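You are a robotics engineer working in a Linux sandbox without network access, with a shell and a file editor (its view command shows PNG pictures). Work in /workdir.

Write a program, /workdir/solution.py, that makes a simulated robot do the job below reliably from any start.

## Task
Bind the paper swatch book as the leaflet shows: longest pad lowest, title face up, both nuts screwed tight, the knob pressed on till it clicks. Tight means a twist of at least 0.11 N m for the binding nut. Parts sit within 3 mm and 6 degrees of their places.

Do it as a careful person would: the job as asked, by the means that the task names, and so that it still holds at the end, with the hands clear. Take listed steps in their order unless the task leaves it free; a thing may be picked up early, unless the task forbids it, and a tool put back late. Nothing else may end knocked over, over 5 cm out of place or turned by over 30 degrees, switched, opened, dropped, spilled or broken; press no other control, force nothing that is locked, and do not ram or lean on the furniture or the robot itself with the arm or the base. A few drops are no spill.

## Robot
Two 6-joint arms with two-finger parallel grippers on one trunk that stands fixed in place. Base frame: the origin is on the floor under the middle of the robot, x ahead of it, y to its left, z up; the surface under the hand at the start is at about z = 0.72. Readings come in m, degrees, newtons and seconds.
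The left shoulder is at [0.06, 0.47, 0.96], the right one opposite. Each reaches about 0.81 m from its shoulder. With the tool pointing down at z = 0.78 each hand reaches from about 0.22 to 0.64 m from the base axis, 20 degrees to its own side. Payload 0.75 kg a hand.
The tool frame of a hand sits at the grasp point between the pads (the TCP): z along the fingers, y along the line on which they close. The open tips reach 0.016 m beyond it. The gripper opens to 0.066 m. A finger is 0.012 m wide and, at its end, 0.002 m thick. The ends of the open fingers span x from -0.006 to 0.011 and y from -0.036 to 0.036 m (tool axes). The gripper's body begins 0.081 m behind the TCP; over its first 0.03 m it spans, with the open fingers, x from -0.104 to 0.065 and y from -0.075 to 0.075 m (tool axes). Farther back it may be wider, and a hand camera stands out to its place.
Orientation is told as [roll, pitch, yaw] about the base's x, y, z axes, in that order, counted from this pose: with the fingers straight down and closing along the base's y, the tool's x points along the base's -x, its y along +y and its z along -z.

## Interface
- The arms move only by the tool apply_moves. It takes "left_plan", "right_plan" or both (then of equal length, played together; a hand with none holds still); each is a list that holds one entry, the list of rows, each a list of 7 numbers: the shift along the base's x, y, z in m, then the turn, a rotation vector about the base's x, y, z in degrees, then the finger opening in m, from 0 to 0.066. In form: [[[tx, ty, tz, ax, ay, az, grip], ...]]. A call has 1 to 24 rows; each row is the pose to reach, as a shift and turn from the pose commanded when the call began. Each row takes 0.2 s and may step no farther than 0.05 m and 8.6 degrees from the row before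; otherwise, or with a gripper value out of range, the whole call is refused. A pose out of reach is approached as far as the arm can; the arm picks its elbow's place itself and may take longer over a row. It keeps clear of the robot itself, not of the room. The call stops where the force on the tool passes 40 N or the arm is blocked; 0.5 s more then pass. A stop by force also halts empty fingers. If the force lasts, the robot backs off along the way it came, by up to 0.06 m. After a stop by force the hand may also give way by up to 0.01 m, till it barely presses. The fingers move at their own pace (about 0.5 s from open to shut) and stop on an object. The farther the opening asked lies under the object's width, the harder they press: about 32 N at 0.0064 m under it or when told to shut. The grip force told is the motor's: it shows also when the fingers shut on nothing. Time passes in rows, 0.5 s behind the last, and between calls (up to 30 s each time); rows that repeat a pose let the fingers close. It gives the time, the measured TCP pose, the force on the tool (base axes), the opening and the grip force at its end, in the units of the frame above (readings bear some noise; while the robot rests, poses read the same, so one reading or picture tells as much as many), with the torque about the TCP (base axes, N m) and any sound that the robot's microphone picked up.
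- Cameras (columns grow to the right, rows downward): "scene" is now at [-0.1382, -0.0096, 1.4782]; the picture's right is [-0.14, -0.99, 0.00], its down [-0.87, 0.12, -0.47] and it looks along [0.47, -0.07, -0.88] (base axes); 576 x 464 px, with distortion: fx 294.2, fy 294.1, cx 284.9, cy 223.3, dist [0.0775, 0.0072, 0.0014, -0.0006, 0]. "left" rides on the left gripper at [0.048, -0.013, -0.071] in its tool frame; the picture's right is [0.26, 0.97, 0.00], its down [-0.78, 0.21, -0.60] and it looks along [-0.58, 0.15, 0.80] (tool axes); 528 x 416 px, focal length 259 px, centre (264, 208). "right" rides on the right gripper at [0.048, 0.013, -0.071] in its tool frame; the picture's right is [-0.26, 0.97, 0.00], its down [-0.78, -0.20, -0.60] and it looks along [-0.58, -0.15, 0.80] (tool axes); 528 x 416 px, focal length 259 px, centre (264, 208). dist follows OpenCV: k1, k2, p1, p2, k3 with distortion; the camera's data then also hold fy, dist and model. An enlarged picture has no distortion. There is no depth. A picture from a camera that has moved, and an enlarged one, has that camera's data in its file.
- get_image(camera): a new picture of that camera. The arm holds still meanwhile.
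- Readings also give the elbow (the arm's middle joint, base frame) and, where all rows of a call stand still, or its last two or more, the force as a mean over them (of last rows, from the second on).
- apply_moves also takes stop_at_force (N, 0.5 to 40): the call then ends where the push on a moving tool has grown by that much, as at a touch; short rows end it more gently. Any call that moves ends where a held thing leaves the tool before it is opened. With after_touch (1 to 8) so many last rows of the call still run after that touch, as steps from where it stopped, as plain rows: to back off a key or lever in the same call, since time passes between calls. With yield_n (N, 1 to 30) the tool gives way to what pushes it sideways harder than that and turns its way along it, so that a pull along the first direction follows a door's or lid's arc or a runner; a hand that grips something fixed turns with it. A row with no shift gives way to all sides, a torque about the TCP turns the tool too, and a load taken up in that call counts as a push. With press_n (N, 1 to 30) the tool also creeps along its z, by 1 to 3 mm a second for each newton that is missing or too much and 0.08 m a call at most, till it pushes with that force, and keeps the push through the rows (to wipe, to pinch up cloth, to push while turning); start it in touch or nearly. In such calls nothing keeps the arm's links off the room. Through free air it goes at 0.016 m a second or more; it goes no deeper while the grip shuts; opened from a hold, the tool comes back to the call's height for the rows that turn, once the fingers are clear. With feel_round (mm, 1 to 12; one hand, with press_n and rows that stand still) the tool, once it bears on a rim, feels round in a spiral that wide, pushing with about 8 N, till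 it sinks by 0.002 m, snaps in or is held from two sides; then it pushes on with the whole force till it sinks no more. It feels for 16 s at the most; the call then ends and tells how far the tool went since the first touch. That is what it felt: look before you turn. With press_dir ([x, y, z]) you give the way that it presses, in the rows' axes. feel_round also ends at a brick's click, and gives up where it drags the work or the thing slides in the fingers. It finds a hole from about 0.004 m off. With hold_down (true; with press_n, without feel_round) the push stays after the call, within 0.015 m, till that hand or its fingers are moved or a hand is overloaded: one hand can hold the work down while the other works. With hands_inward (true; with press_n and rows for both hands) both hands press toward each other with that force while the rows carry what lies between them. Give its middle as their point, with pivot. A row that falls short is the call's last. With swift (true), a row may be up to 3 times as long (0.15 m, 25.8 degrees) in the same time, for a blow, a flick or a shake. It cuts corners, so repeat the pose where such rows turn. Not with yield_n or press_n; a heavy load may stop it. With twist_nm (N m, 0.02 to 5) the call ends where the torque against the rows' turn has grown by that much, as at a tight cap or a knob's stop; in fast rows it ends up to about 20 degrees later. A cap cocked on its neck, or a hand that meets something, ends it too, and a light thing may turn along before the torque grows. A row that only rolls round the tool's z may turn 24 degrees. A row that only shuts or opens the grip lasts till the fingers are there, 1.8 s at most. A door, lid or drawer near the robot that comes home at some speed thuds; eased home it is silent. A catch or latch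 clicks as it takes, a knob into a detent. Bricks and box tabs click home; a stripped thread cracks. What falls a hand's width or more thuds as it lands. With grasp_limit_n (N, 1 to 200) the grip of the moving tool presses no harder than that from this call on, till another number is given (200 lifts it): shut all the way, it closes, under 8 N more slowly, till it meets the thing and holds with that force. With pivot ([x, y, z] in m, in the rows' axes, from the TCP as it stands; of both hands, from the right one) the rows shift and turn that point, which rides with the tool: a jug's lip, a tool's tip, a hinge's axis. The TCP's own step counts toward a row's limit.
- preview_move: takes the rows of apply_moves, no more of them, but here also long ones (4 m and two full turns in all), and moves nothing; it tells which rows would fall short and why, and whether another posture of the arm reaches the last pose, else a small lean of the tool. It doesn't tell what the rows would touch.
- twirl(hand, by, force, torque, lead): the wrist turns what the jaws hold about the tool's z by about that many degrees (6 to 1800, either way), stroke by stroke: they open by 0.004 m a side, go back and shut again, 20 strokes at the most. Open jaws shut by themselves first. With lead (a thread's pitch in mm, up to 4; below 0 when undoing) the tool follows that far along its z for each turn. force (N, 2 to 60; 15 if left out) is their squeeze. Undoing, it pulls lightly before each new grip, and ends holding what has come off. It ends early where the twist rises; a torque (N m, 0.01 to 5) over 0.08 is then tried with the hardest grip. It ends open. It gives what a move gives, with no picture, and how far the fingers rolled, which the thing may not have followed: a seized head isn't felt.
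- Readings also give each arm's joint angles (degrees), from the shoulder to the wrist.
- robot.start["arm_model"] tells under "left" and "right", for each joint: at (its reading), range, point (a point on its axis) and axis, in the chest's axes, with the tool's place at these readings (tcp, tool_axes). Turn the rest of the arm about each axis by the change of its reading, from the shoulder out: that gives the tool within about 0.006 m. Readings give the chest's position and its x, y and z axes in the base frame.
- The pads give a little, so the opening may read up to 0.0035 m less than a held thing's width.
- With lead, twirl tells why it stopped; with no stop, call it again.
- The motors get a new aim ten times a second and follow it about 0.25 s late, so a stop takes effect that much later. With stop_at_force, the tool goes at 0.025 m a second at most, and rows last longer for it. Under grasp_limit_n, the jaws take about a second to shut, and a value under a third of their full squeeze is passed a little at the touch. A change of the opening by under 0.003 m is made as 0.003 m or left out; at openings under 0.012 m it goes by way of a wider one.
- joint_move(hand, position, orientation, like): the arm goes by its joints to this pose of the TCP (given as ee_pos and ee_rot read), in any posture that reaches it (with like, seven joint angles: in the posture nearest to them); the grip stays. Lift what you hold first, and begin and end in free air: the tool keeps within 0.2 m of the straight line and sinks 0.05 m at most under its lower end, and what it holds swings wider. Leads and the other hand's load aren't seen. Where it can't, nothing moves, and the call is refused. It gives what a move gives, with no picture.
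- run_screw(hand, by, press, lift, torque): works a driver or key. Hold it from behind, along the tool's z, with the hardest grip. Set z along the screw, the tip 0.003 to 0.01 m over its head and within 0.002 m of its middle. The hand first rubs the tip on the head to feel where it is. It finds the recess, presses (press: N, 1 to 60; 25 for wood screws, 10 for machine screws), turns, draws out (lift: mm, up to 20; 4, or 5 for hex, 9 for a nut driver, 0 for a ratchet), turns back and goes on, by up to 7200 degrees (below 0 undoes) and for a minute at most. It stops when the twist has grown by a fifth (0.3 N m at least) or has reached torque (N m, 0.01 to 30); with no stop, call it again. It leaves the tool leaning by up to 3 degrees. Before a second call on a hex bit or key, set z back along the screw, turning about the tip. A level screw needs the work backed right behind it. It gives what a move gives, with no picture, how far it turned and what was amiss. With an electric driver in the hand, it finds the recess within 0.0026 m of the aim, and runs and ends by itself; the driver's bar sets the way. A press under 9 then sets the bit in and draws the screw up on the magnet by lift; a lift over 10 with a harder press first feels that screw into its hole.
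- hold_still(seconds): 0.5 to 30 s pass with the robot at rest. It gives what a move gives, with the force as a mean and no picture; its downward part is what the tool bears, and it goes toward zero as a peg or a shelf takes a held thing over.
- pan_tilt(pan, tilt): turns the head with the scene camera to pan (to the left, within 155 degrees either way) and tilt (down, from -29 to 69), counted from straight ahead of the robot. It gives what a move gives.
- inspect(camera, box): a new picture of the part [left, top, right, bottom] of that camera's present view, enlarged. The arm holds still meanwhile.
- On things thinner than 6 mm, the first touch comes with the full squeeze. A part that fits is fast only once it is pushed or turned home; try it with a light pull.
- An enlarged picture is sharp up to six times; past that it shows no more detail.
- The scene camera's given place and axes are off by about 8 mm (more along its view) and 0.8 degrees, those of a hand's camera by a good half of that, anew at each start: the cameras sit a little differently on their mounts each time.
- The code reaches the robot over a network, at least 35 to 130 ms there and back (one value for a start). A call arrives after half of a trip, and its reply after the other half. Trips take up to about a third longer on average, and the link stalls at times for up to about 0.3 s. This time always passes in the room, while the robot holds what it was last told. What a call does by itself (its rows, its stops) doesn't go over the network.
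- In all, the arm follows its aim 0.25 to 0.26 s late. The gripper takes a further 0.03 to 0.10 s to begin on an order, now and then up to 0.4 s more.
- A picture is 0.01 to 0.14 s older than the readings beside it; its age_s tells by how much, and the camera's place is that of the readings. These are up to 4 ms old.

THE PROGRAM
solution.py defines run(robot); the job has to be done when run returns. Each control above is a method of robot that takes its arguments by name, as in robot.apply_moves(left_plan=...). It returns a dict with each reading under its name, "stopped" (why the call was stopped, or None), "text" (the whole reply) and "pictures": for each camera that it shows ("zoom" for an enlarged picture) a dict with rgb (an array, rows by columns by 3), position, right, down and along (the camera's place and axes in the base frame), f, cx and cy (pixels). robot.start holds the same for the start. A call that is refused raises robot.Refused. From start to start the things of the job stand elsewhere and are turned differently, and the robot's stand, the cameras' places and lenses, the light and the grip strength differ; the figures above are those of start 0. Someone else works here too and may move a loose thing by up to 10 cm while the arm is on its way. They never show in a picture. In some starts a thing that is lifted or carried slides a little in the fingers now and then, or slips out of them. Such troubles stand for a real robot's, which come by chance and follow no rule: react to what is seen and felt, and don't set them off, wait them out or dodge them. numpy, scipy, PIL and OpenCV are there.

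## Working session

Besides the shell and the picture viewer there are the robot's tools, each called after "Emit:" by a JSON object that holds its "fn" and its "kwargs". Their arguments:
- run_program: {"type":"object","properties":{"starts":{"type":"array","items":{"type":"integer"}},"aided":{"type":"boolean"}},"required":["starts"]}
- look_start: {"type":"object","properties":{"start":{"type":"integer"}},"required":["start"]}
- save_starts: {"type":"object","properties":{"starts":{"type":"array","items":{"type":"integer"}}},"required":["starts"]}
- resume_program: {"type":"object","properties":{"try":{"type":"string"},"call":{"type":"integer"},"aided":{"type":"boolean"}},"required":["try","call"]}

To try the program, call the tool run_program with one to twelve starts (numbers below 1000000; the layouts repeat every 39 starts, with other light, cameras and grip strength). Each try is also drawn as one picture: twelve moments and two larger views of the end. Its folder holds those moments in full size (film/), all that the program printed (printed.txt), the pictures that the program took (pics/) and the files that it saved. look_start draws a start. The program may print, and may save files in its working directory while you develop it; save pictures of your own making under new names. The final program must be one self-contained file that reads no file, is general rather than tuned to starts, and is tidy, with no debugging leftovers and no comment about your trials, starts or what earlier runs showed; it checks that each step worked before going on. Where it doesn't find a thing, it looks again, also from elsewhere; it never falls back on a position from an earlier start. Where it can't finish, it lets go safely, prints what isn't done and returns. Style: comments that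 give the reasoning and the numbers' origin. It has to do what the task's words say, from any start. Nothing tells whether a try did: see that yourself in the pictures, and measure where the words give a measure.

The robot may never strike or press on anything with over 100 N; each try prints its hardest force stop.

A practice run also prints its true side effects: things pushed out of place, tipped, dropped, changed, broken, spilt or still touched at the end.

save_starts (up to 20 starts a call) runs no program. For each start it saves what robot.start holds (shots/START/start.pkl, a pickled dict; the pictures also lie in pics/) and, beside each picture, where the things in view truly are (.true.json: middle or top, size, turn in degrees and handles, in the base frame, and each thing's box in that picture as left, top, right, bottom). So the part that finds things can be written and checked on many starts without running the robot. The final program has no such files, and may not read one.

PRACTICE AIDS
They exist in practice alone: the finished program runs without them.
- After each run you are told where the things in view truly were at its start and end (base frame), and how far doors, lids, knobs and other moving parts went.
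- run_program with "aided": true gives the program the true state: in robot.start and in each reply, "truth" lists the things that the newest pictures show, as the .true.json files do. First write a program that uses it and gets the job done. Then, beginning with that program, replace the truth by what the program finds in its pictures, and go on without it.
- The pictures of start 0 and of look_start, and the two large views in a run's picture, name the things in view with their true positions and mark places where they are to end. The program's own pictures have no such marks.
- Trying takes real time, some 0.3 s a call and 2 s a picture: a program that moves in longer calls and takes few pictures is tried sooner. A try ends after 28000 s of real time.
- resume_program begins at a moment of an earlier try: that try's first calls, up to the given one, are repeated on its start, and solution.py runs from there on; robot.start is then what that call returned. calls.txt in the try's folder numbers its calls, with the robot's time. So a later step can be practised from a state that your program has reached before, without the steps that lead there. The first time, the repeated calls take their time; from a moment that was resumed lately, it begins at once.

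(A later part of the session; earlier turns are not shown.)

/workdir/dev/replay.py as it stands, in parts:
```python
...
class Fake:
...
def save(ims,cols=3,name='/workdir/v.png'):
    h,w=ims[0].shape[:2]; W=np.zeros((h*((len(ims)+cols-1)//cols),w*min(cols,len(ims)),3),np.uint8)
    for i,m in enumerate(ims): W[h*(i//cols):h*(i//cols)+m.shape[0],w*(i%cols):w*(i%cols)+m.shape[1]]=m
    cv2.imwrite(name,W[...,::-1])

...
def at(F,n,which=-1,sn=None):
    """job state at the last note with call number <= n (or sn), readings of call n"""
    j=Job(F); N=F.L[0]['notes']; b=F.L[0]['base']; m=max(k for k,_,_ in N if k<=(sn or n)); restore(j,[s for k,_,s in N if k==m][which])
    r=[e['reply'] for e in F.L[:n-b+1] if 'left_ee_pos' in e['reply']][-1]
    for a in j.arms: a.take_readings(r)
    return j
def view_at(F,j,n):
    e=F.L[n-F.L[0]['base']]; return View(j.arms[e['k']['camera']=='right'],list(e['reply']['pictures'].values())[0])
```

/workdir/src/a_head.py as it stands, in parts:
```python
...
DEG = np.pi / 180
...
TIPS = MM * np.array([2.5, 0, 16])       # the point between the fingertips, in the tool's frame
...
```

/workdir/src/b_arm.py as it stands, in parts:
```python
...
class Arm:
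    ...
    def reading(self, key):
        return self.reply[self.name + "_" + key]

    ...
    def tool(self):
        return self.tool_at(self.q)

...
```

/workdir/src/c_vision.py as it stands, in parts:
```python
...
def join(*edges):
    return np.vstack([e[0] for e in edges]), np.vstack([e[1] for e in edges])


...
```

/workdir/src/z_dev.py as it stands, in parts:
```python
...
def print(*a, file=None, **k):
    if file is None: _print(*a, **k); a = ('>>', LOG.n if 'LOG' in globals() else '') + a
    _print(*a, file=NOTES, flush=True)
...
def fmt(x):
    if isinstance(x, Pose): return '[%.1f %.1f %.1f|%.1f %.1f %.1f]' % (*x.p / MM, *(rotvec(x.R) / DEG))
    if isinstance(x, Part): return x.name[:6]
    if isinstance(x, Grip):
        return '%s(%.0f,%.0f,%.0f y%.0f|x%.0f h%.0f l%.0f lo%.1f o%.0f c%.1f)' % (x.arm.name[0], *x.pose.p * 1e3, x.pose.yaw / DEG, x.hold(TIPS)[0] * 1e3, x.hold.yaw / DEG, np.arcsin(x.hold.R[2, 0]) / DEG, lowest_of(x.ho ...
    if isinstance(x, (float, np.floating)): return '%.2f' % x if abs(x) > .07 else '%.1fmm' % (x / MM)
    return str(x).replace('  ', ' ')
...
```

View /workdir/v.png

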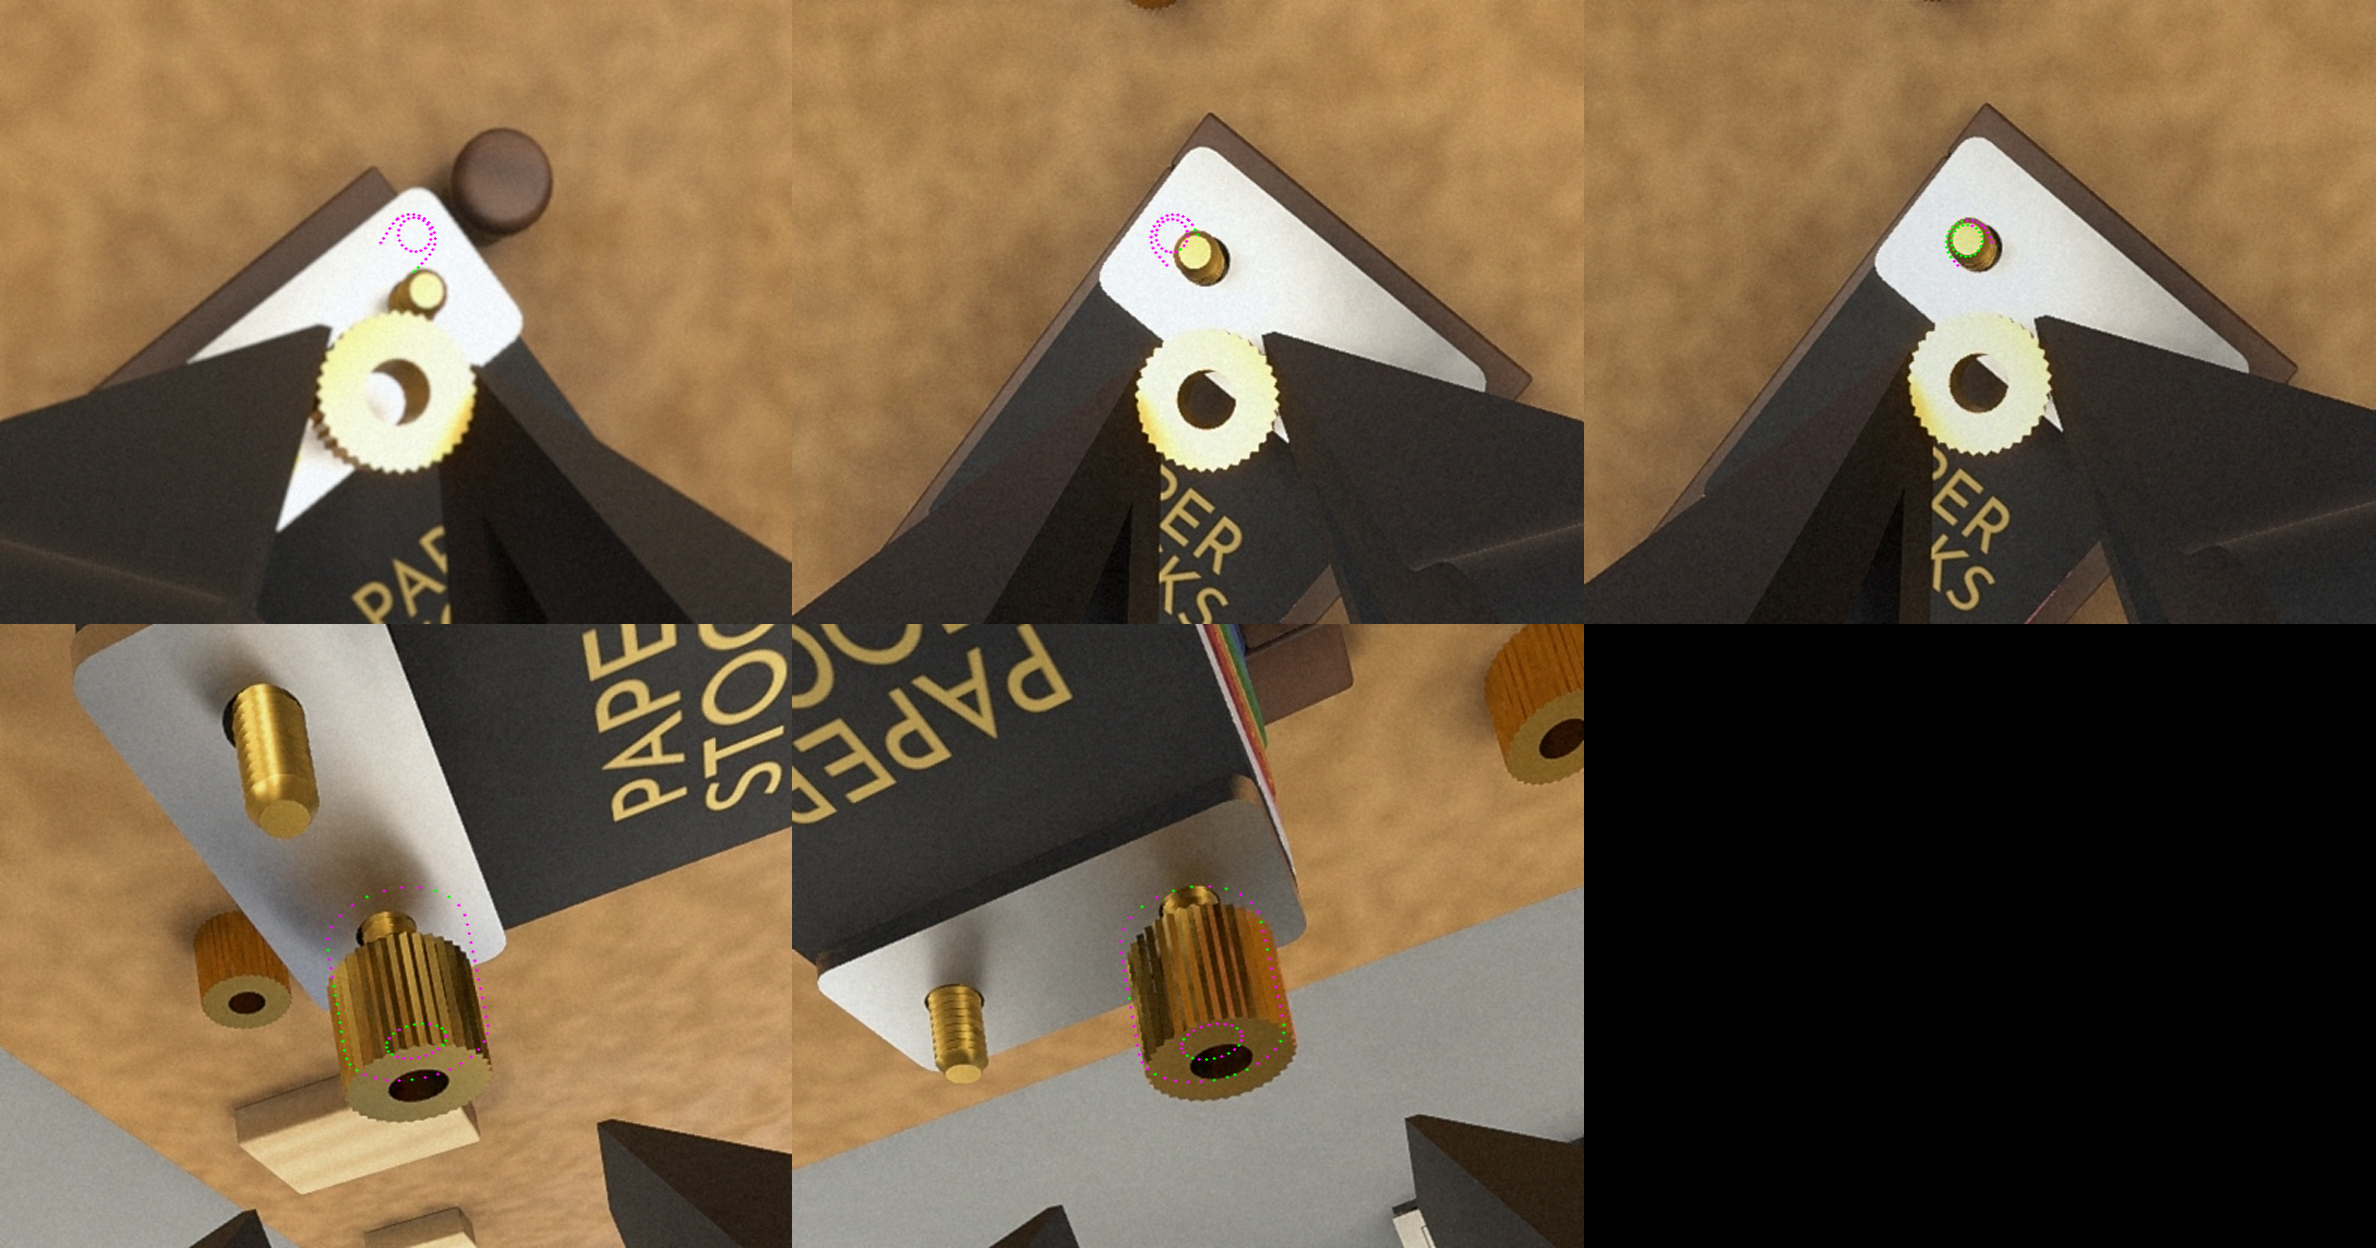

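```bash
cd /workdir; cat > dev/t33.py <<'E'
exec(open('/workdir/dev/replay.py').read())
np.set_printoptions(precision=1,suppress=True,linewidth=220)
F=Fake(sys.argv[1],False); a,b=int(sys.argv[2]),int(sys.argv[3]); base=F.L[0]['base']; N=F.L[0]['notes']
for n,name,s in N:
    if name!='stroke' or not a<=n<=b: continue
    j=at(F,n); e=F.L[n-base]; arm=j.arms['right_plan' in e['k']]
    err=(arm.command-arm.q)/DEG
    T=[t for t in e['reply'].get('truth',[]) if t['name']=='binding nut' and t['centre'][2]>.77]
    Fl=arm.tool.R.T@arm.reading('ft_force')
    print(n,len(e['k'][arm.name+'_plan'][0]),'err',err,'Tz %.2f'%arm.reading('ft_torque')[2],'Ftool',Fl,'w%.1f'%(arm.reading('grip_width')*1e3),[(round(t['centre'][2]*1e3),t['yaw']) for t in T])
print(arm.q/DEG)
E
python3 dev/t33.py 041_start8 550 770;  python3 dev/t33.py 041_start8 890 1100
```

```text
550 5 err [ 0.3 -0.3 -1.7 -0.   0.6  0.1] Tz 0.03 Ftool [ -0.3 -14.8  -1.6] w22.2 [(789, -112.0)]
553 5 err [ 0.4 -0.2 -1.7 -0.2  0.5  0.3] Tz 0.05 Ftool [  0.4 -14.9  -1.2] w22.2 [(789, -112.0)]
556 5 err [ 0.4 -0.  -2.1 -0.1  0.8  0.3] Tz 0.10 Ftool [  0.5 -14.5  -1.6] w22.2 [(789, -112.0)]
559 5 err [ 0.4 -0.1 -1.9 -0.1  0.7  0.3] Tz 0.08 Ftool [  0.3 -14.5  -1.3] w22.2 [(789, -112.0)]
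562 5 err [ 0.3 -0.4 -1.5 -0.   0.4  0.2] Tz 0.09 Ftool [  0.5 -13.6  -1.4] w22.2 [(789, -112.0)]
565 5 err [ 0.4 -0.1 -2.2 -0.2  0.9  0.4] Tz 0.09 Ftool [  0.4 -15.   -1.4] w22.2 [(789, -112.0)]
569 23 err [ 0.2 -0.4 -1.5 -0.3  0.4  0.5] Tz 0.14 Ftool [  0.9 -11.6   0.4] w14.7 [(789, 84.0)]
573 5 err [ 0.3 -0.1 -1.6 -0.   0.4  0.3] Tz 0.10 Ftool [  0.3 -14.8  -2.4] w14.7 [(789, 55.0)]
577 5 err [ 0.3 -0.2 -1.5 -0.2  0.3  0.3] Tz 0.10 Ftool [  1.1 -16.3  -3.6] w14.7 [(788, 25.0)]
581 5 err [ 0.3 -0.5 -1.  -0.  -0.1  0.3] Tz 0.11 Ftool [  0.5 -16.4  -2.5] w14.7 [(788, -4.0)]
585 5 err [ 0.3 -0.2 -1.4 -0.   0.2  0.2] Tz 0.13 Ftool [ -0.3 -15.3  -2.4] w14.7 [(788, -34.0)]
589 23 err [ 0.2 -0.4 -1.4 -0.4  0.4  0.4] Tz 0.10 Ftool [  0.8 -14.1  -1.3] w14.5 [(788, 161.0)]
593 5 err [ 0.2 -0.5 -0.8 -0.2 -0.2  0.3] Tz 0.06 Ftool [-0.7 -5.4 -2.6] w14.5 [(788, 131.0)]
597 5 err [ 0.3 -0.  -1.7 -0.1  0.5  0.2] Tz 0.07 Ftool [ -0.2 -15.3  -3.6] w14.5 [(788, 101.0)]
601 5 err [ 0.2 -0.5 -1.   0.1 -0.   0.4] Tz 0.12 Ftool [  0.3 -15.5  -3. ] w14.5 [(788, 71.0)]
605 5 err [ 0.3 -0.2 -1.4 -0.   0.2  0.2] Tz 0.09 Ftool [  0.2 -14.8  -2.3] w14.5 [(788, 41.0)]
609 23 err [ 0.1 -0.6 -1.2 -0.   0.2  0.3] Tz 0.13 Ftool [  1.3 -15.2  -0.4] w14.7 [(787, -122.0)]
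613 5 err [ 0.2 -0.1 -1.7  0.1  0.5  0.2] Tz 0.08 Ftool [ -0.3 -12.5  -2.1] w14.7 [(787, -151.0)]
617 5 err [ 0.3 -0.3 -1.3 -0.1  0.2  0.3] Tz 0.08 Ftool [ -0.1 -14.8  -3.3] w14.7 [(787, 180.0)]
621 5 err [ 0.2 -0.4 -1.3  0.1  0.1  0.3] Tz 0.09 Ftool [ -0.3 -15.4  -2.4] w14.5 [(787, 151.0)]
625 5 err [ 0.3 -0.1 -1.7 -0.   0.5  0.2] Tz 0.08 Ftool [ -0.3 -15.3  -2.8] w14.5 [(787, 122.0)]
629 23 err [ 0.2 -0.5 -1.3 -0.2  0.3  0.5] Tz 0.10 Ftool [ -0.1 -14.5   0.2] w14.5 [(786, -44.0)]
633 23 err [ 0.3 -0.3 -1.8 -0.2  0.8  0.1] Tz 0.06 Ftool [  1.4 -14.8  -0.6] w14.5 [(786, 153.0)]
637 23 err [ 0.2 -0.5 -1.4 -0.3  0.4  0.5] Tz 0.10 Ftool [  1.  -14.6  -0.4] w14.7 [(785, -12.0)]
641 5 err [ 0.2 -0.1 -1.7 -0.1  0.6  0.3] Tz 0.09 Ftool [  0.1 -14.4  -2.1] w14.7 [(785, -42.0)]
645 5 err [ 0.1 -0.2 -1.5  0.2  0.3 -0.2] Tz 0.07 Ftool [-0.1 -9.7 -2.4] w14.7 [(785, -72.0)]
649 5 err [ 0.3 -0.3 -1.5 -0.   0.3  0.3] Tz 0.06 Ftool [  0.3 -16.9  -2.9] w14.7 [(785, -102.0)]
653 5 err [ 0.3 -0.3 -1.3 -0.   0.3  0.4] Tz 0.08 Ftool [  1.  -15.9  -1.9] w14.5 [(785, -132.0)]
657 23 err [ 0.2 -0.7 -0.9 -0.2  0.   0.2] Tz 0.08 Ftool [  1.1 -14.5  -2.1] w14.5 [(785, 64.0)]
661 23 err [ 0.2 -0.6 -1.3 -0.1  0.4  0. ] Tz 0.07 Ftool [-0.4 -8.4 -1.5] w14.7 [(784, -101.0)]
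665 23 err [ 0.3 -0.4 -1.6 -0.4  0.6  0.6] Tz 0.10 Ftool [  1.4 -14.9  -0.4] w14.5 [(784, 96.0)]
669 23 err [ 0.2 -0.3 -1.8 -0.1  0.8  0.1] Tz 0.10 Ftool [  0.2 -14.8  -1.4] w14.7 [(783, -69.0)]
673 23 err [ 0.3 -0.3 -1.6 -0.   0.6  0.5] Tz 0.11 Ftool [ -0.5 -14.   -0.2] w14.7 [(783, -116.0)]
677 23 err [ 0.3 -0.5 -1.3 -0.   0.3  0.4] Tz 0.18 Ftool [  0.8 -15.1  -0.9] w14.5 [(783, -117.0)]
681 5 err [ 0.4 -0.4 -1.2 -0.1  0.2  0.7] Tz 0.15 Ftool [  0.  -14.4  -0.8] w14.5 [(783, -117.0)]
685 5 err [ 0.3 -0.5 -1.1 -0.   0.   0.2] Tz 0.13 Ftool [  0.6 -13.1  -1.7] w14.5 [(783, -118.0)]
689 5 err [ 0.5 -0.5 -1.   0.2  0.   0.2] Tz 0.13 Ftool [ -0.5 -15.3  -3.2] w14.5 [(783, -118.0)]
693 5 err [ 0.4 -0.3 -1.5 -0.   0.4  0.4] Tz 0.13 Ftool [ -0.4 -14.   -2.1] w14.5 [(783, -118.0)]
697 23 err [ 0.4 -0.7 -0.8 -0.2 -0.1  0.7] Tz 0.15 Ftool [  0.3 -15.2  -0.1] w14.7 [(783, -118.0)]
701 5 err [ 0.3 -0.6 -0.9  0.1 -0.   0.8] Tz 0.11 Ftool [  0.5 -14.   -2.6] w14.7 [(783, -118.0)]
705 5 err [ 0.4 -0.4 -1.2 -0.   0.2  0.2] Tz 0.16 Ftool [ -0.2 -14.8  -1. ] w14.7 [(783, -118.0)]
709 5 err [ 0.3 -0.3 -1.4 -0.   0.3  0. ] Tz 0.13 Ftool [  0.4 -15.6  -2.4] w14.5 [(783, -118.0)]
713 5 err [ 0.5 -0.5 -1.  -0.1 -0.1  0.6] Tz 0.16 Ftool [ -0.1 -15.2  -1.8] w14.7 [(783, -119.0)]
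717 23 err [ 0.2 -0.4 -1.5  0.1  0.6  0.2] Tz 0.15 Ftool [  0.  -14.2  -0.9] w14.7 [(783, -119.0)]
721 5 err [ 0.4 -0.6 -0.7  0.1 -0.2  0.4] Tz 0.13 Ftool [ -0.8 -15.9  -3.3] w14.7 [(783, -119.0)]
725 5 err [ 0.4 -0.5 -1.1  0.1  0.1  0.3] Tz 0.15 Ftool [ -0.  -15.1  -2.8] w14.7 [(783, -119.0)]
729 5 err [ 0.4 -0.2 -1.6  0.2  0.6  0.1] Tz 0.10 Ftool [  0.1 -14.8  -2.4] w14.5 [(783, -119.0)]
733 5 err [ 0.4 -0.5 -1.2 -0.   0.2  0.4] Tz 0.12 Ftool [  0.4 -16.5  -1.7] w14.7 [(783, -119.0)]
737 23 err [ 0.3 -0.4 -1.4 -0.1  0.4  0.5] Tz 0.15 Ftool [  0.  -14.8  -2. ] w14.7 [(783, -120.0)]
741 5 err [ 0.4 -0.5 -1.2 -0.   0.2  0.6] Tz 0.15 Ftool [  0.3 -14.7  -2.9] w14.7 [(783, -120.0)]
745 5 err [ 0.4 -0.1 -1.9  0.2  0.7  0.4] Tz 0.15 Ftool [ -0.7 -14.5  -1.9] w14.7 [(783, -120.0)]
749 5 err [ 0.5 -0.6 -0.8  0.1 -0.1  0.6] Tz 0.16 Ftool [ -0.1 -15.1  -3.3] w14.7 [(783, -120.0)]
753 5 err [ 0.4 -0.4 -1.2 -0.   0.1  0.4] Tz 0.17 Ftool [ -0.5 -15.2  -2. ] w14.7 [(783, -120.0)]
757 5 err [ 0.5 -0.4 -1.3  0.1  0.2  0.5] Tz 0.15 Ftool [ -0.6 -14.2  -2.8] w14.7 [(783, -120.0)]
761 5 err [ 0.4 -0.5 -1.   0.3  0.   0.4] Tz 0.15 Ftool [ -0.5 -15.2  -2.3] w14.7 [(783, -120.0)]
765 5 err [ 0.5 -0.4 -1.2  0.1  0.1  0.3] Tz 0.16 Ftool [ -0.6 -15.6  -2.2] w14.7 [(783, -120.0)]
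769 5 err [ 0.4 -0.4 -1.2  0.1  0.1  0.6] Tz 0.18 Ftool [  0.3 -14.7  -1.6] w14.7 [(783, -120.0)]
[48.3 56.4 49.1 -9.9 74.1 88.5]
893 6 err [-0.1 -2.2 -0.1  0.2 -0.2  0.3] Tz 0.03 Ftool [-3.  15.1  2.7] w21.7 [(783, -122.0), (789, -8.0)]
896 6 err [-0.2 -2.  -0.6  0.1  0.1  0.5] Tz 0.09 Ftool [-0.9  4.9  2.5] w21.7 [(783, -122.0), (789, -8.0)]
899 6 err [-0.1 -2.2 -0.3  0.   0.2  0.4] Tz 0.08 Ftool [-2.  15.3  2.7] w21.7 [(783, -122.0), (789, -8.0)]
902 6 err [-0.2 -2.3 -0.1  0.1 -0.3  0.2] Tz 0.04 Ftool [-0.7  5.8  3.2] w21.7 [(783, -122.0), (789, -8.0)]
905 6 err [-0.2 -2.3 -0.1 -0.  -0.4  0.4] Tz 0.02 Ftool [0.1 2.3 2.6] w21.7 [(783, -122.0), (789, -8.0)]
908 5 err [-0.2 -2.3  0.   0.1 -0.2  0.4] Tz 0.05 Ftool [-1.2 11.5  3.2] w21.7 [(783, -122.0), (789, -8.0)]
912 23 err [-0.5 -2.3 -0.1 -0.  -0.2  0.1] Tz 0.03 Ftool [-1.  14.5 -0.5] w14.5 [(783, -122.0), (789, -173.0)]
916 23 err [-0.5 -2.2 -0.3 -0.  -0.   0.3] Tz 0.06 Ftool [-1.2 15.6 -0.9] w14.7 [(783, -122.0), (788, 23.0)]
920 23 err [-0.4 -2.1 -0.6 -0.   0.1  0.2] Tz 0.10 Ftool [0.8 0.9 0.1] w14.5 [(783, -122.0), (788, -142.0)]
924 23 err [-0.5 -2.3 -0.2  0.1 -0.2  0.5] Tz 0.05 Ftool [-0.5  5.2  0.1] w14.7 [(783, -122.0), (787, 55.0)]
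928 23 err [-0.4 -2.1 -0.4 -0.1  0.1  0.3] Tz 0.12 Ftool [-0.3  4.5 -0.1] w14.5 [(783, -122.0), (787, -111.0)]
932 23 err [-0.5 -2.1 -0.5 -0.1  0.3  0.1] Tz 0.06 Ftool [-0.3  8.6 -0.1] w14.7 [(783, -122.0), (786, 85.0)]
936 24 err [-0.4 -2.3 -0.2 -0.  -0.2  0.3] Tz 0.05 Ftool [ 0.7 -0.4  0.5] w14.5 [(783, -122.0), (786, -80.0)]
940 23 err [-0.5 -2.2 -0.5 -0.2  0.2  0.3] Tz 0.07 Ftool [-1.2  9.6  0.4] w14.7 [(783, -122.0), (785, 116.0)]
944 23 err [-0.5 -2.4 -0.2  0.1 -0.   0.1] Tz 0.07 Ftool [-0.6 14.9 -0.3] w14.5 [(783, -122.0), (785, -50.0)]
948 23 err [-0.4 -2.3 -0.3 -0.1  0.1  0.3] Tz 0.08 Ftool [-1.2  7.9  0.7] w14.7 [(783, -122.0), (785, 147.0)]
952 23 err [-0.4 -2.1 -0.6 -0.1  0.3  0.4] Tz 0.08 Ftool [-0.7 15.  -0.3] w14.7 [(783, -122.0), (784, -19.0)]
956 23 err [-0.4 -2.2 -0.5 -0.1  0.3  0.3] Tz 0.04 Ftool [-1.2 15.7 -0.4] w14.7 [(783, -122.0), (784, 177.0)]
960 23 err [-0.4 -2.3 -0.2 -0.  -0.1  0.2] Tz 0.12 Ftool [-0.2  7.4 -0. ] w14.5 [(783, -122.0), (783, 12.0)]
964 23 err [-0.3 -2.2 -0.5  0.1  0.2  0.7] Tz 0.25 Ftool [-1.4 13.2  0.2] w14.5 [(783, -122.0), (783, -17.0)]
968 5 err [-0.2 -2.2 -0.5  0.1  0.3  0.9] Tz 0.26 Ftool [-2.3 14.   4.2] w14.7 [(783, -122.0), (783, -17.0)]
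972 6 err [-0.2 -2.4 -0.2  0.1 -0.   1.1] Tz 0.30 Ftool [-3.1 12.8  3.1] w14.5 [(783, -122.0), (783, -17.0)]
976 5 err [-0.3 -2.4 -0.3  0.1 -0.1  0.5] Tz 0.27 Ftool [0.4 6.7 3.8] w14.7 [(783, -122.0), (783, -17.0)]
980 5 err [-0.3 -2.3 -0.4  0.1  0.2  0.6] Tz 0.25 Ftool [-2.1 14.1  2.4] w14.5 [(783, -122.0), (783, -17.0)]
[42.7 51.9 57.7  0.6 70.5 82.6]
```

```bash
cd /workdir; cat > dev/t34.py <<'E'
exec(open('/workdir/dev/replay.py').read())
for d in sys.argv[1:]:
    F=Fake(d,False); base=F.L[0]['base']; tracks={}
    for i,e in enumerate(F.L):
        for t in e['reply'].get('truth',[]):
            if t['name']=='binding nut' and .78<t['centre'][2]<.7905 and t['tilt']<3:
                k=round(t['centre'][1]/.012); k=next((q for q in tracks if abs(q-k)<=1),k)
                g=max(e['reply'].get('right_finger_force',0),0)
                tracks.setdefault(k,[]).append((i+base,round(t['centre'][2]*1e3),t['yaw'],g))
    for k,T in tracks.items():
        s=[T[0]]+[b for a,b in zip(T,T[1:]) if a[2]!=b[2]]
        print(d,k,'grip',max(t[3] for t in T),[(n,z,int(y)) for n,z,y,g in s[:3]],'...',[(n,z,int(y)) for n,z,y,g in s[-5:]],'total %d'%((s[0][2]-s[-1][2]+180)%360-180))
E
python3 dev/t34.py 036 037 038 039 040 041_start8 041_start20 035_start0 035_start10 035_start11 035_start22 031 032 033 034 030 029
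```

```text
036 -9 grip 32.8 [(616, 789, -22), (640, 789, 166), (641, 789, 158)] ... [(701, 784, 156), (706, 783, -17), (707, 783, -23), (712, 783, -28), (718, 783, -29)] total 7
036 -12 grip 32.8 [(753, 789, -6), (777, 789, -178), (778, 789, 175)] ... [(925, 783, -20), (926, 783, -21), (932, 783, -22), (934, 783, -21), (938, 783, -28)] total 22
037 -9 grip 32.8 [(672, 786, -23), (676, 786, 167), (680, 786, 168)] ... [(741, 783, -24), (746, 783, -27), (751, 783, -28), (764, 783, -29), (792, 783, -30)] total 7
038 -13 grip 21.4 [(496, 789, -118), (502, 789, 79), (503, 789, 72)] ... [(557, 784, 69), (558, 784, 62), (562, 783, -87), (566, 783, -94), (571, 783, -96)] total -22
040 -13 grip 21.5 [(575, 783, -96), (576, 783, -116), (592, 783, -117)] ... [(576, 783, -116), (592, 783, -117), (616, 783, -118), (628, 783, -119), (648, 783, -120)] total 24
041_start8 -5 grip 33.7 [(531, 789, -112), (569, 789, 84), (573, 789, 55)] ... [(784, 783, -120), (785, 783, -121), (796, 783, -120), (797, 783, -121), (837, 783, -122)] total 10
041_start8 -8 grip 33.5 [(878, 789, -8), (912, 789, -173), (915, 789, -172)] ... [(952, 784, -19), (956, 784, 177), (960, 783, 12), (963, 783, 13), (964, 783, -17)] total 9
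041_start20 -1 grip 29.9 [(470, 789, 136), (493, 789, 135), (505, 790, 136)] ... [(710, 783, 169), (714, 783, 140), (718, 783, 133), (722, 783, 129), (840, 783, 130)] total 6
035_start0 -9 grip 28.0 [(608, 789, -15)] ... [(608, 789, -15)] total 0
035_start11 -13 grip 0.1 [(573, 789, 161)] ... [(573, 789, 161)] total 0
035_start22 -9 grip 31.3 [(516, 789, 104)] ... [(516, 789, 104)] total 0
031 -1 grip 29.5 [(587, 783, -155), (598, 784, -156), (604, 783, -157)] ... [(604, 783, -157), (616, 783, -158), (622, 783, -159), (634, 783, -160), (646, 783, -161)] total 6
032 -1 grip 0.1 [(469, 789, -146)] ... [(469, 789, -146)] total 0
033 -1 grip 28.1 [(469, 789, -146)] ... [(469, 789, -146)] total 0
034 -1 grip 0.7 [(500, 789, -146)] ... [(500, 789, -146)] total 0
030 -1 grip 29.6 [(587, 783, -155), (593, 783, -156), (601, 783, -157)] ... [(587, 783, -155), (593, 783, -156), (601, 783, -157)] total 2
029 -1 grip 23.1 [(587, 783, -155)] ... [(587, 783, -155)] total 0
```

```bash
cd /workdir; grep -n -A40 "fitted spine" runs/041_start36/notes.txt | cut -c1-190 | head -40; cat > dev/t35.py <<'E'
exec(open('/workdir/dev/replay.py').read())
np.set_printoptions(precision=1,suppress=True,linewidth=200)
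F=Fake(sys.argv[1],False); a,b=int(sys.argv[2]),int(sys.argv[3]); base=F.L[0]['base']; names=sys.argv[4].split(',')
for n in range(a,min(b+1,len(F.L)+base)):
    e=F.L[n-base]; r=e['reply']; k=e['k']
    T=' '.join('%s%s t%d y%d'%(t['name'][:3],[round(x*1e3) for x in t['centre']],t['tilt'],t['yaw']) for t in r.get('truth',[]) if any(w in t['name'] for w in names) and t['centre'][2]>float(sys.argv[5]))
    if 'left_ee_pos' not in r: print(n,e['fn'],T); continue
    j=at(F,n); arm=j.arms['right_plan' in k or k.get('hand')=='right']
    print(n,arm.name[0],arm.tool(TIPS)*1e3,'F',arm.reading('ft_force'),'w%.1f'%(arm.reading('grip_width')*1e3),T,r.get('heard',''))
E
python3 dev/t35.py 041_start36 560 590 nut,strip .76
```

```text
170:546 fitted spine 
171-546 plan first  l(661,93,719 y-22|x-1 h0 l40 lo9.0 o29 c0.7) l(517,-14,776 y-68|x-1 h0 l40 lo9.0 o29 c0.0)
172-549 confirm first  [659.8 95.0 719.1|0.0 0.0 -22.5] 0.95
173-555 confirm first  [659.4 95.3 719.1|0.0 0.0 -22.5] 0.97
174-557 confirm first  [659.5 95.1 719.5|0.0 0.0 -22.5] 0.95
175-559 grip first  14.4mm [-3.5 -0.1 -1.1|0.0 0.6 -0.1]
176-563 held first  [511.9 4.1 791.4|0.2 -0.1 -68.3] 0.88 [1.3 -0.1 0.0|-0.0 0.0 -0.0]
177-563 book first  [517.4 -28.0 727.2|0.0 -0.0 -0.4] 0.98 0.98
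178-569 felt first  [1.8 5.6 0. ] [-3.7, 2.5, 5.3]
179-572 held first  [512.0 4.0 794.7|0.3 -0.4 -68.0] 0.82 [0.0 -0.0 0.0|-0.0 0.0 -0.0]
180-572 book first  [517.2 -28.4 727.2|0.0 -0.0 -0.4] 0.97 0.97
181-575 entered first  [-0.2 -0.1 4.6] [ 2.5 1. -1. ] [-4.2, 3.6, 4.8]
182-580 entered first  [-0.6 -0.  3.2] [2. 1.5 0.1] [-7.4, 6.6, 6.5]
183-585 entered first  [-0.6 0.2 2.7] [0.9 0.5 0.1] [-4.9, 4.5, 7.7]
184-588 held first  [511.2 6.8 792.9|0.2 -0.0 -67.7] 0.79 [-1.2 0.0 0.0|-0.0 -0.0 0.0]
185-588 book first  [514.9 -26.4 727.2|0.0 -0.0 -0.4] 0.12 0.98
186->> 588 the place for the first nut is not seen; trying again
187-590 held first  [518.8 20.8 785.5|-0.5 -4.0 -82.3] 0.92 [-0.5 -0.0 -0.0|0.0 0.0 0.0]
188->> 592 Stopped: something keeps the left hand from coming down.
189->> 594 Not done: the first nut is not fitted, the second nut is not fitted, the knob is not fitted.
190->> 594 cpu 41
560 l [595.1  54.3 764.5] F [11.6, -8.1, -5.8] w14.4 spi[515, -24, 775] t0 y-90 bin[596, 54, 764] t75 y-145 
561 l [517.2   4.6 814. ] F [9.6, -7.4, -3.8] w14.4 spi[515, -24, 775] t0 y-90 bin[515, 10, 809] t10 y26 
562 l [512.6   2.7 804.7] F [0.3, -1.0, 2.7] w14.4 spi[515, -24, 775] t0 y-90 bin[509, 7, 799] t0 y36 
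563 inspect spi[515, -24, 775] t0 y-90 bin[509, 7, 799] t0 y36
564 l [519.5 -14.1 809.6] F [-8.9, 8.6, 2.8] w14.4 spi[515, -24, 775] t0 y-90 bin[516, -9, 804] t0 y36 
565 l [524.2 -12.3 806.6] F [-7.3, 5.4, 2.2] w14.4 spi[515, -24, 775] t0 y-90 bin[521, -7, 801] t0 y36 
566 l [524.  -12.8 813.1] F [10.8, -7.3, -3.8] w14.4 spi[515, -24, 775] t0 y-90 bin[521, -8, 807] t0 y36 
567 l [523.6 -13.4 805.3] F [2.0, -1.6, 3.6] w14.4 spi[515, -24, 775] t0 y-90 bin[520, -9, 800] t1 y36 
568 l [523.5 -13.6 798.3] F [-7.9, 5.2, 4.3] w14.4 spi[515, -24, 775] t0 y-90 bin[520, -8, 793] t0 y36 
569 l [524.  -14.  798.3] F [-3.7, 2.5, 5.3] w14.4 spi[515, -24, 775] t0 y-90 bin[521, -9, 793] t0 y36 
570 l [523.  -14.2 810. ] F [10.1, -9.0, -5.2] w14.4 spi[515, -24, 775] t0 y-90 bin[520, -9, 804] t0 y36 
571 l [512.6   2.7 807.9] F [9.1, -9.0, -4.0] w14.4 spi[515, -24, 775] t0 y-90 bin[509, 8, 802] t0 y36 
572 inspect spi[515, -24, 775] t0 y-90 bin[509, 8, 803] t0 y36
573 l [517.5 -14.2 807.5] F [-8.4, 8.5, 2.3] w14.4 spi[515, -24, 775] t0 y-90 bin[514, -9, 802] t0 y36 
574 l [517.9 -14.7 802.8] F [-7.7, 6.9, 2.1] w14.4 spi[515, -24, 775] t0 y-90 bin[515, -10, 797] t0 y36 
575 l [519.9 -16.7 797.3] F [-4.2, 3.6, 4.8] w14.4 spi[515, -24, 775] t0 y-90 bin[516, -11, 792] t9 y36 
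576 l [518.8 -16.7 810.2] F [9.4, -7.4, -4.9] w14.4 spi[515, -26, 775] t0 y-90 bin[515, -10, 805] t3 y31 
577 l [518.5 -15.8 803.1] F [1.1, -1.5, 2.7] w14.4 spi[515, -26, 775] t0 y-90 bin[515, -9, 797] t3 y31 
578 l [516.8 -14.4 807.1] F [3.8, -4.0, -4.8] w14.4 spi[515, -26, 775] t0 y-90 bin[513, -8, 802] t2 y31 
579 l [517.8 -14.2 801.4] F [-9.6, 7.0, 2.4] w14.4 spi[515, -26, 775] t0 y-90 bin[514, -8, 796] t3 y31 
580 l [520.1 -16.  798.4] F [-7.4, 6.6, 6.5] w14.4 spi[515, -26, 775] t0 y-90 bin[517, -10, 793] t3 y31 
581 l [519.8 -16.9 811.1] F [8.7, -7.3, -4.9] w14.4 spi[515, -26, 775] t0 y-90 bin[516, -10, 805] t3 y31 
582 l [519.5 -14.3 803.4] F [1.3, -0.9, 2.2] w14.4 spi[515, -26, 775] t0 y-90 bin[516, -8, 798] t3 y31 
583 l [518.7 -14.3 808.3] F [7.2, -4.9, -5.2] w14.4 spi[515, -26, 775] t0 y-90 bin[515, -8, 803] t3 y31 
584 l [518.  -14.1 801. ] F [-1.3, 1.5, 2.5] w14.4 spi[515, -26, 775] t0 y-90 bin[514, -8, 795] t3 y31 
585 l [518.8 -15.4 798.4] F [-4.9, 4.5, 7.7] w14.4 spi[515, -26, 775] t0 y-90 bin[515, -9, 793] t3 y31 
586 l [516.7 -13.9 804.5] F [11.0, -9.2, -7.1] w14.4 spi[515, -24, 785] t4 y-90 bin[514, -8, 799] t4 y32 
587 l [512.3   4.3 806.1] F [11.0, -9.6, -6.8] w14.4 spi[512, -8, 789] t11 y-85 bin[509, 9, 800] t11 y34 
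588 inspect spi[512, -8, 789] t11 y-85 bin[509, 9, 800] t11 y34
589 l [518.8  18.3 798.9] F [-8.0, 7.0, 19.5] w14.8 spi[519, 11, 780] t0 y-75 bin[515, 25, 794] t0 y23 
590 get_image spi[519, 11, 780] t0 y-75 bin[515, 25, 794] t0 y23
```

```bash
cd /workdir; grep -n -A24 "fitted spine" runs/041_start31/notes.txt | cut -c1-190; cat runs/041_start31/printed.txt | head -20
```

```text
167:542 fitted spine 
168-542 plan first  r(629,-54,719 y45|x1 h0 l40 lo6.5 o22 c5.1) r(515,-66,779 y-8|x1 h0 l40 lo6.5 o29 c0.0)
169-547 confirm first  [629.8 -54.1 719.4|0.0 -0.0 45.0] 0.94
170-553 confirm first  [633.9 -59.8 719.4|0.0 -0.0 45.0] 34.5mm
171->> 553 the first nut is not where it was seen; trying again
172->> 570 no way found to bring the first nut to its place; trying again
173->> 571 no way found to bring the first nut to its place; trying again
174->> 572 no way found to bring the first nut to its place; trying again
175->> 573 no way found to bring the first nut to its place; trying again
176->> 574 no way found to bring the first nut to its place; trying again
177->> 575 no way found to bring the first nut to its place; trying again
178->> 576 no way found to bring the first nut to its place; trying again
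179->> 577 no way found to bring the first nut to its place; trying again
180->> 578 no way found to bring the first nut to its place; trying again
181->> 579 Stopped: the first nut could not be fitted.
182->> 582 Not done: the first nut is not fitted, the second nut is not fitted, the knob is not fitted.
183->> 582 cpu 75
217 STOPPED in row 9 (right hand): the held thing left the tool; the comma
the 118 mm pad is no longer between the fingers; trying again
the first nut is not where it was seen; trying again
no way found to bring the first nut to its place; trying again
no way found to bring the first nut to its place; trying again
no way found to bring the first nut to its place; trying again
no way found to bring the first nut to its place; trying again
no way found to bring the first nut to its place; trying again
no way found to bring the first nut to its place; trying again
no way found to bring the first nut to its place; trying again
no way found to bring the first nut to its place; trying again
no way found to bring the first nut to its place; trying again
Stopped: the first nut could not be fitted.
Not done: the first nut is not fitted, the second nut is not fitted, the knob is not fitted.
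cpu 75
```

```bash
cd /workdir; python3 dev/t35.py 041_start31 544 572 nut,knob 0 | cut -c1-200; cat > dev/t36.py <<'E'
exec(open('/workdir/dev/replay.py').read())
F=Fake('041_start31'); ims=[]
for n in range(545,571):
    if F.L[n]['fn'] in('get_image','inspect'):
        j=at(F,n); v=view_at(F,j,n); ims.append(v.rgb.copy()); cv2.putText(ims[-1],str(n),(5,20),0,.7,(255,255,0),2)
save(ims[:8],4)
j=at(F,572); print([fmt(p.pose) if p.pose else None for p in j.kit.parts[11:]])
E
python3 dev/t36.py
```

```text
544 r [552.6 -59.9 794.2] F [-6.0, -4.5, 1.8] w22.0 bin[629, -47, 726] t0 y-144 bin[477, -291, 735] t0 y89 pul[560, -364, 737] t0 y-131 
545 r [625.3 -53.1 762.1] F [-7.5, -4.6, 2.6] w22.0 bin[629, -47, 726] t0 y-144 bin[477, -291, 735] t0 y89 pul[560, -364, 737] t0 y-131 
546 r [628.3 -50.8 759.6] F [-3.9, -1.6, 2.8] w22.0 bin[629, -47, 726] t0 y-144 bin[477, -291, 735] t0 y89 pul[560, -364, 737] t0 y-131 
547 get_image bin[629, -47, 726] t0 y-144 bin[477, -291, 735] t0 y89 pul[560, -364, 737] t0 y-131
548 r [628.1 -55.1 739.2] F [-12.5, -6.9, 3.4] w22.0 bin[629, -47, 726] t0 y-144 bin[477, -291, 735] t0 y89 pul[560, -364, 737] t0 y-131 
549 r [630.4 -54.6 746.6] F [7.3, 5.3, -4.8] w22.0 bin[629, -47, 726] t0 y-144 bin[477, -291, 735] t0 y89 pul[560, -364, 737] t0 y-131 
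550 r [629.4 -54.8 739.8] F [-12.0, -8.2, 3.9] w22.0 bin[681, 0, 726] t0 y-151 bin[477, -291, 735] t0 y89 pul[560, -364, 737] t0 y-131 
551 r [630.8 -53.7 749.1] F [5.3, 3.0, -6.2] w22.0 bin[698, 16, 726] t0 y-150 bin[477, -291, 735] t0 y89 pul[560, -364, 737] t0 y-131 
552 r [629.4 -54.1 740.8] F [-11.8, -6.8, 4.2] w22.0 bin[698, 16, 726] t0 y-150 bin[477, -291, 735] t0 y89 pul[560, -364, 737] t0 y-131 
553 get_image bin[698, 16, 726] t0 y-150 bin[477, -291, 735] t0 y89 pul[560, -364, 737] t0 y-131
554 r [629.3 -54.1 740. ] F [-11.9, -7.9, 5.3] w22.0 bin[698, 16, 726] t0 y-150 bin[477, -291, 735] t0 y89 pul[560, -364, 737] t0 y-131 
555 r [610.4 -89.2 850.8] F [3.4, 2.4, -0.4] w22.0 bin[698, 16, 726] t0 y-150 bin[477, -291, 735] t0 y89 pul[560, -364, 737] t0 y-131 
556 get_image bin[698, 16, 726] t0 y-150 bin[477, -291, 735] t0 y89 pul[560, -364, 737] t0 y-131
557 r [ 512.4 -222.3  902.8] F [8.0, 5.4, -0.6] w22.0 bin[698, 16, 726] t0 y-150 bin[477, -291, 735] t0 y89 pul[560, -364, 737] t0 y-131 
558 r [ 309.3 -386.1  955.9] F [4.7, 3.6, 0.8] w22.0 bin[698, 16, 726] t0 y-150 bin[477, -291, 735] t0 y89 pul[560, -364, 737] t0 y-131 
559 r [ 273.1 -409.5  958.5] F [2.5, 0.2, 3.0] w22.0 bin[698, 16, 726] t0 y-150 bin[477, -291, 735] t0 y89 pul[560, -364, 737] t0 y-131 
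560 l [562.9  45.6 852.9] F [1.1, -2.7, 2.8] w66.1 bin[698, 16, 726] t0 y-150 bin[477, -291, 735] t0 y89 pul[560, -364, 737] t0 y-131 
561 get_image bin[698, 16, 726] t0 y-150 bin[477, -291, 735] t0 y89 pul[560, -364, 737] t0 y-131
562 l [272.8 407.6 958.5] F [2.0, -1.7, 1.8] w66.1 bin[698, 16, 726] t0 y-150 bin[477, -291, 735] t0 y89 pul[560, -364, 737] t0 y-131 
563 r [ 456.  -300.1  915.4] F [-6.4, -3.3, -1.5] w22.0 bin[698, 16, 726] t0 y-150 bin[477, -291, 735] t0 y89 pul[560, -364, 737] t0 y-131 
564 r [ 622.9 -180.6  859.8] F [-10.7, -4.9, -0.5] w22.0 bin[698, 16, 726] t0 y-150 bin[477, -291, 735] t0 y89 pul[560, -364, 737] t0 y-131 
565 r [ 638.5 -168.7  852. ] F [1.4, 1.2, 2.5] w22.0 bin[698, 16, 726] t0 y-150 bin[477, -291, 735] t0 y89 pul[560, -364, 737] t0 y-131 
566 get_image bin[477, -291, 735] t0 y89 pul[560, -364, 737] t0 y-131
567 r [533.9 -92.  845.4] F [-0.5, -0.6, -0.5] w22.0 bin[477, -291, 735] t0 y89 pul[560, -364, 737] t0 y-131 
568 get_image bin[477, -291, 735] t0 y89 pul[560, -364, 737] t0 y-131
569 r [ 656.1 -141.2  851.7] F [-10.1, -4.2, 0.3] w22.0 bin[477, -291, 735] t0 y89 pul[560, -364, 737] t0 y-131 
570 get_image bin[698, 16, 726] t0 y-150 bin[477, -291, 735] t0 y89 pul[560, -364, 737] t0 y-131
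571 r [ 656.4 -141.1  852.2] F [-9.5, -3.5, -0.3] w22.0 bin[698, 16, 726] t0 y-150 bin[477, -291, 735] t0 y89 pul[560, -364, 737] t0 y-131 
572 r [ 656.4 -140.8  852.7] F [-7.9, -4.0, 0.1] w22.0 bin[698, 16, 726] t0 y-150 bin[477, -291, 735] t0 y89 pul[560, -364, 737] t0 y-131 
['[629.8 -54.1 719.4|0.0 -0.0 45.0]', '[473.8 -295.9 728.6|-0.0 0.0 0.0]', '[555.6 -370.1 728.6|-0.0 -0.0 -0.0]']
```

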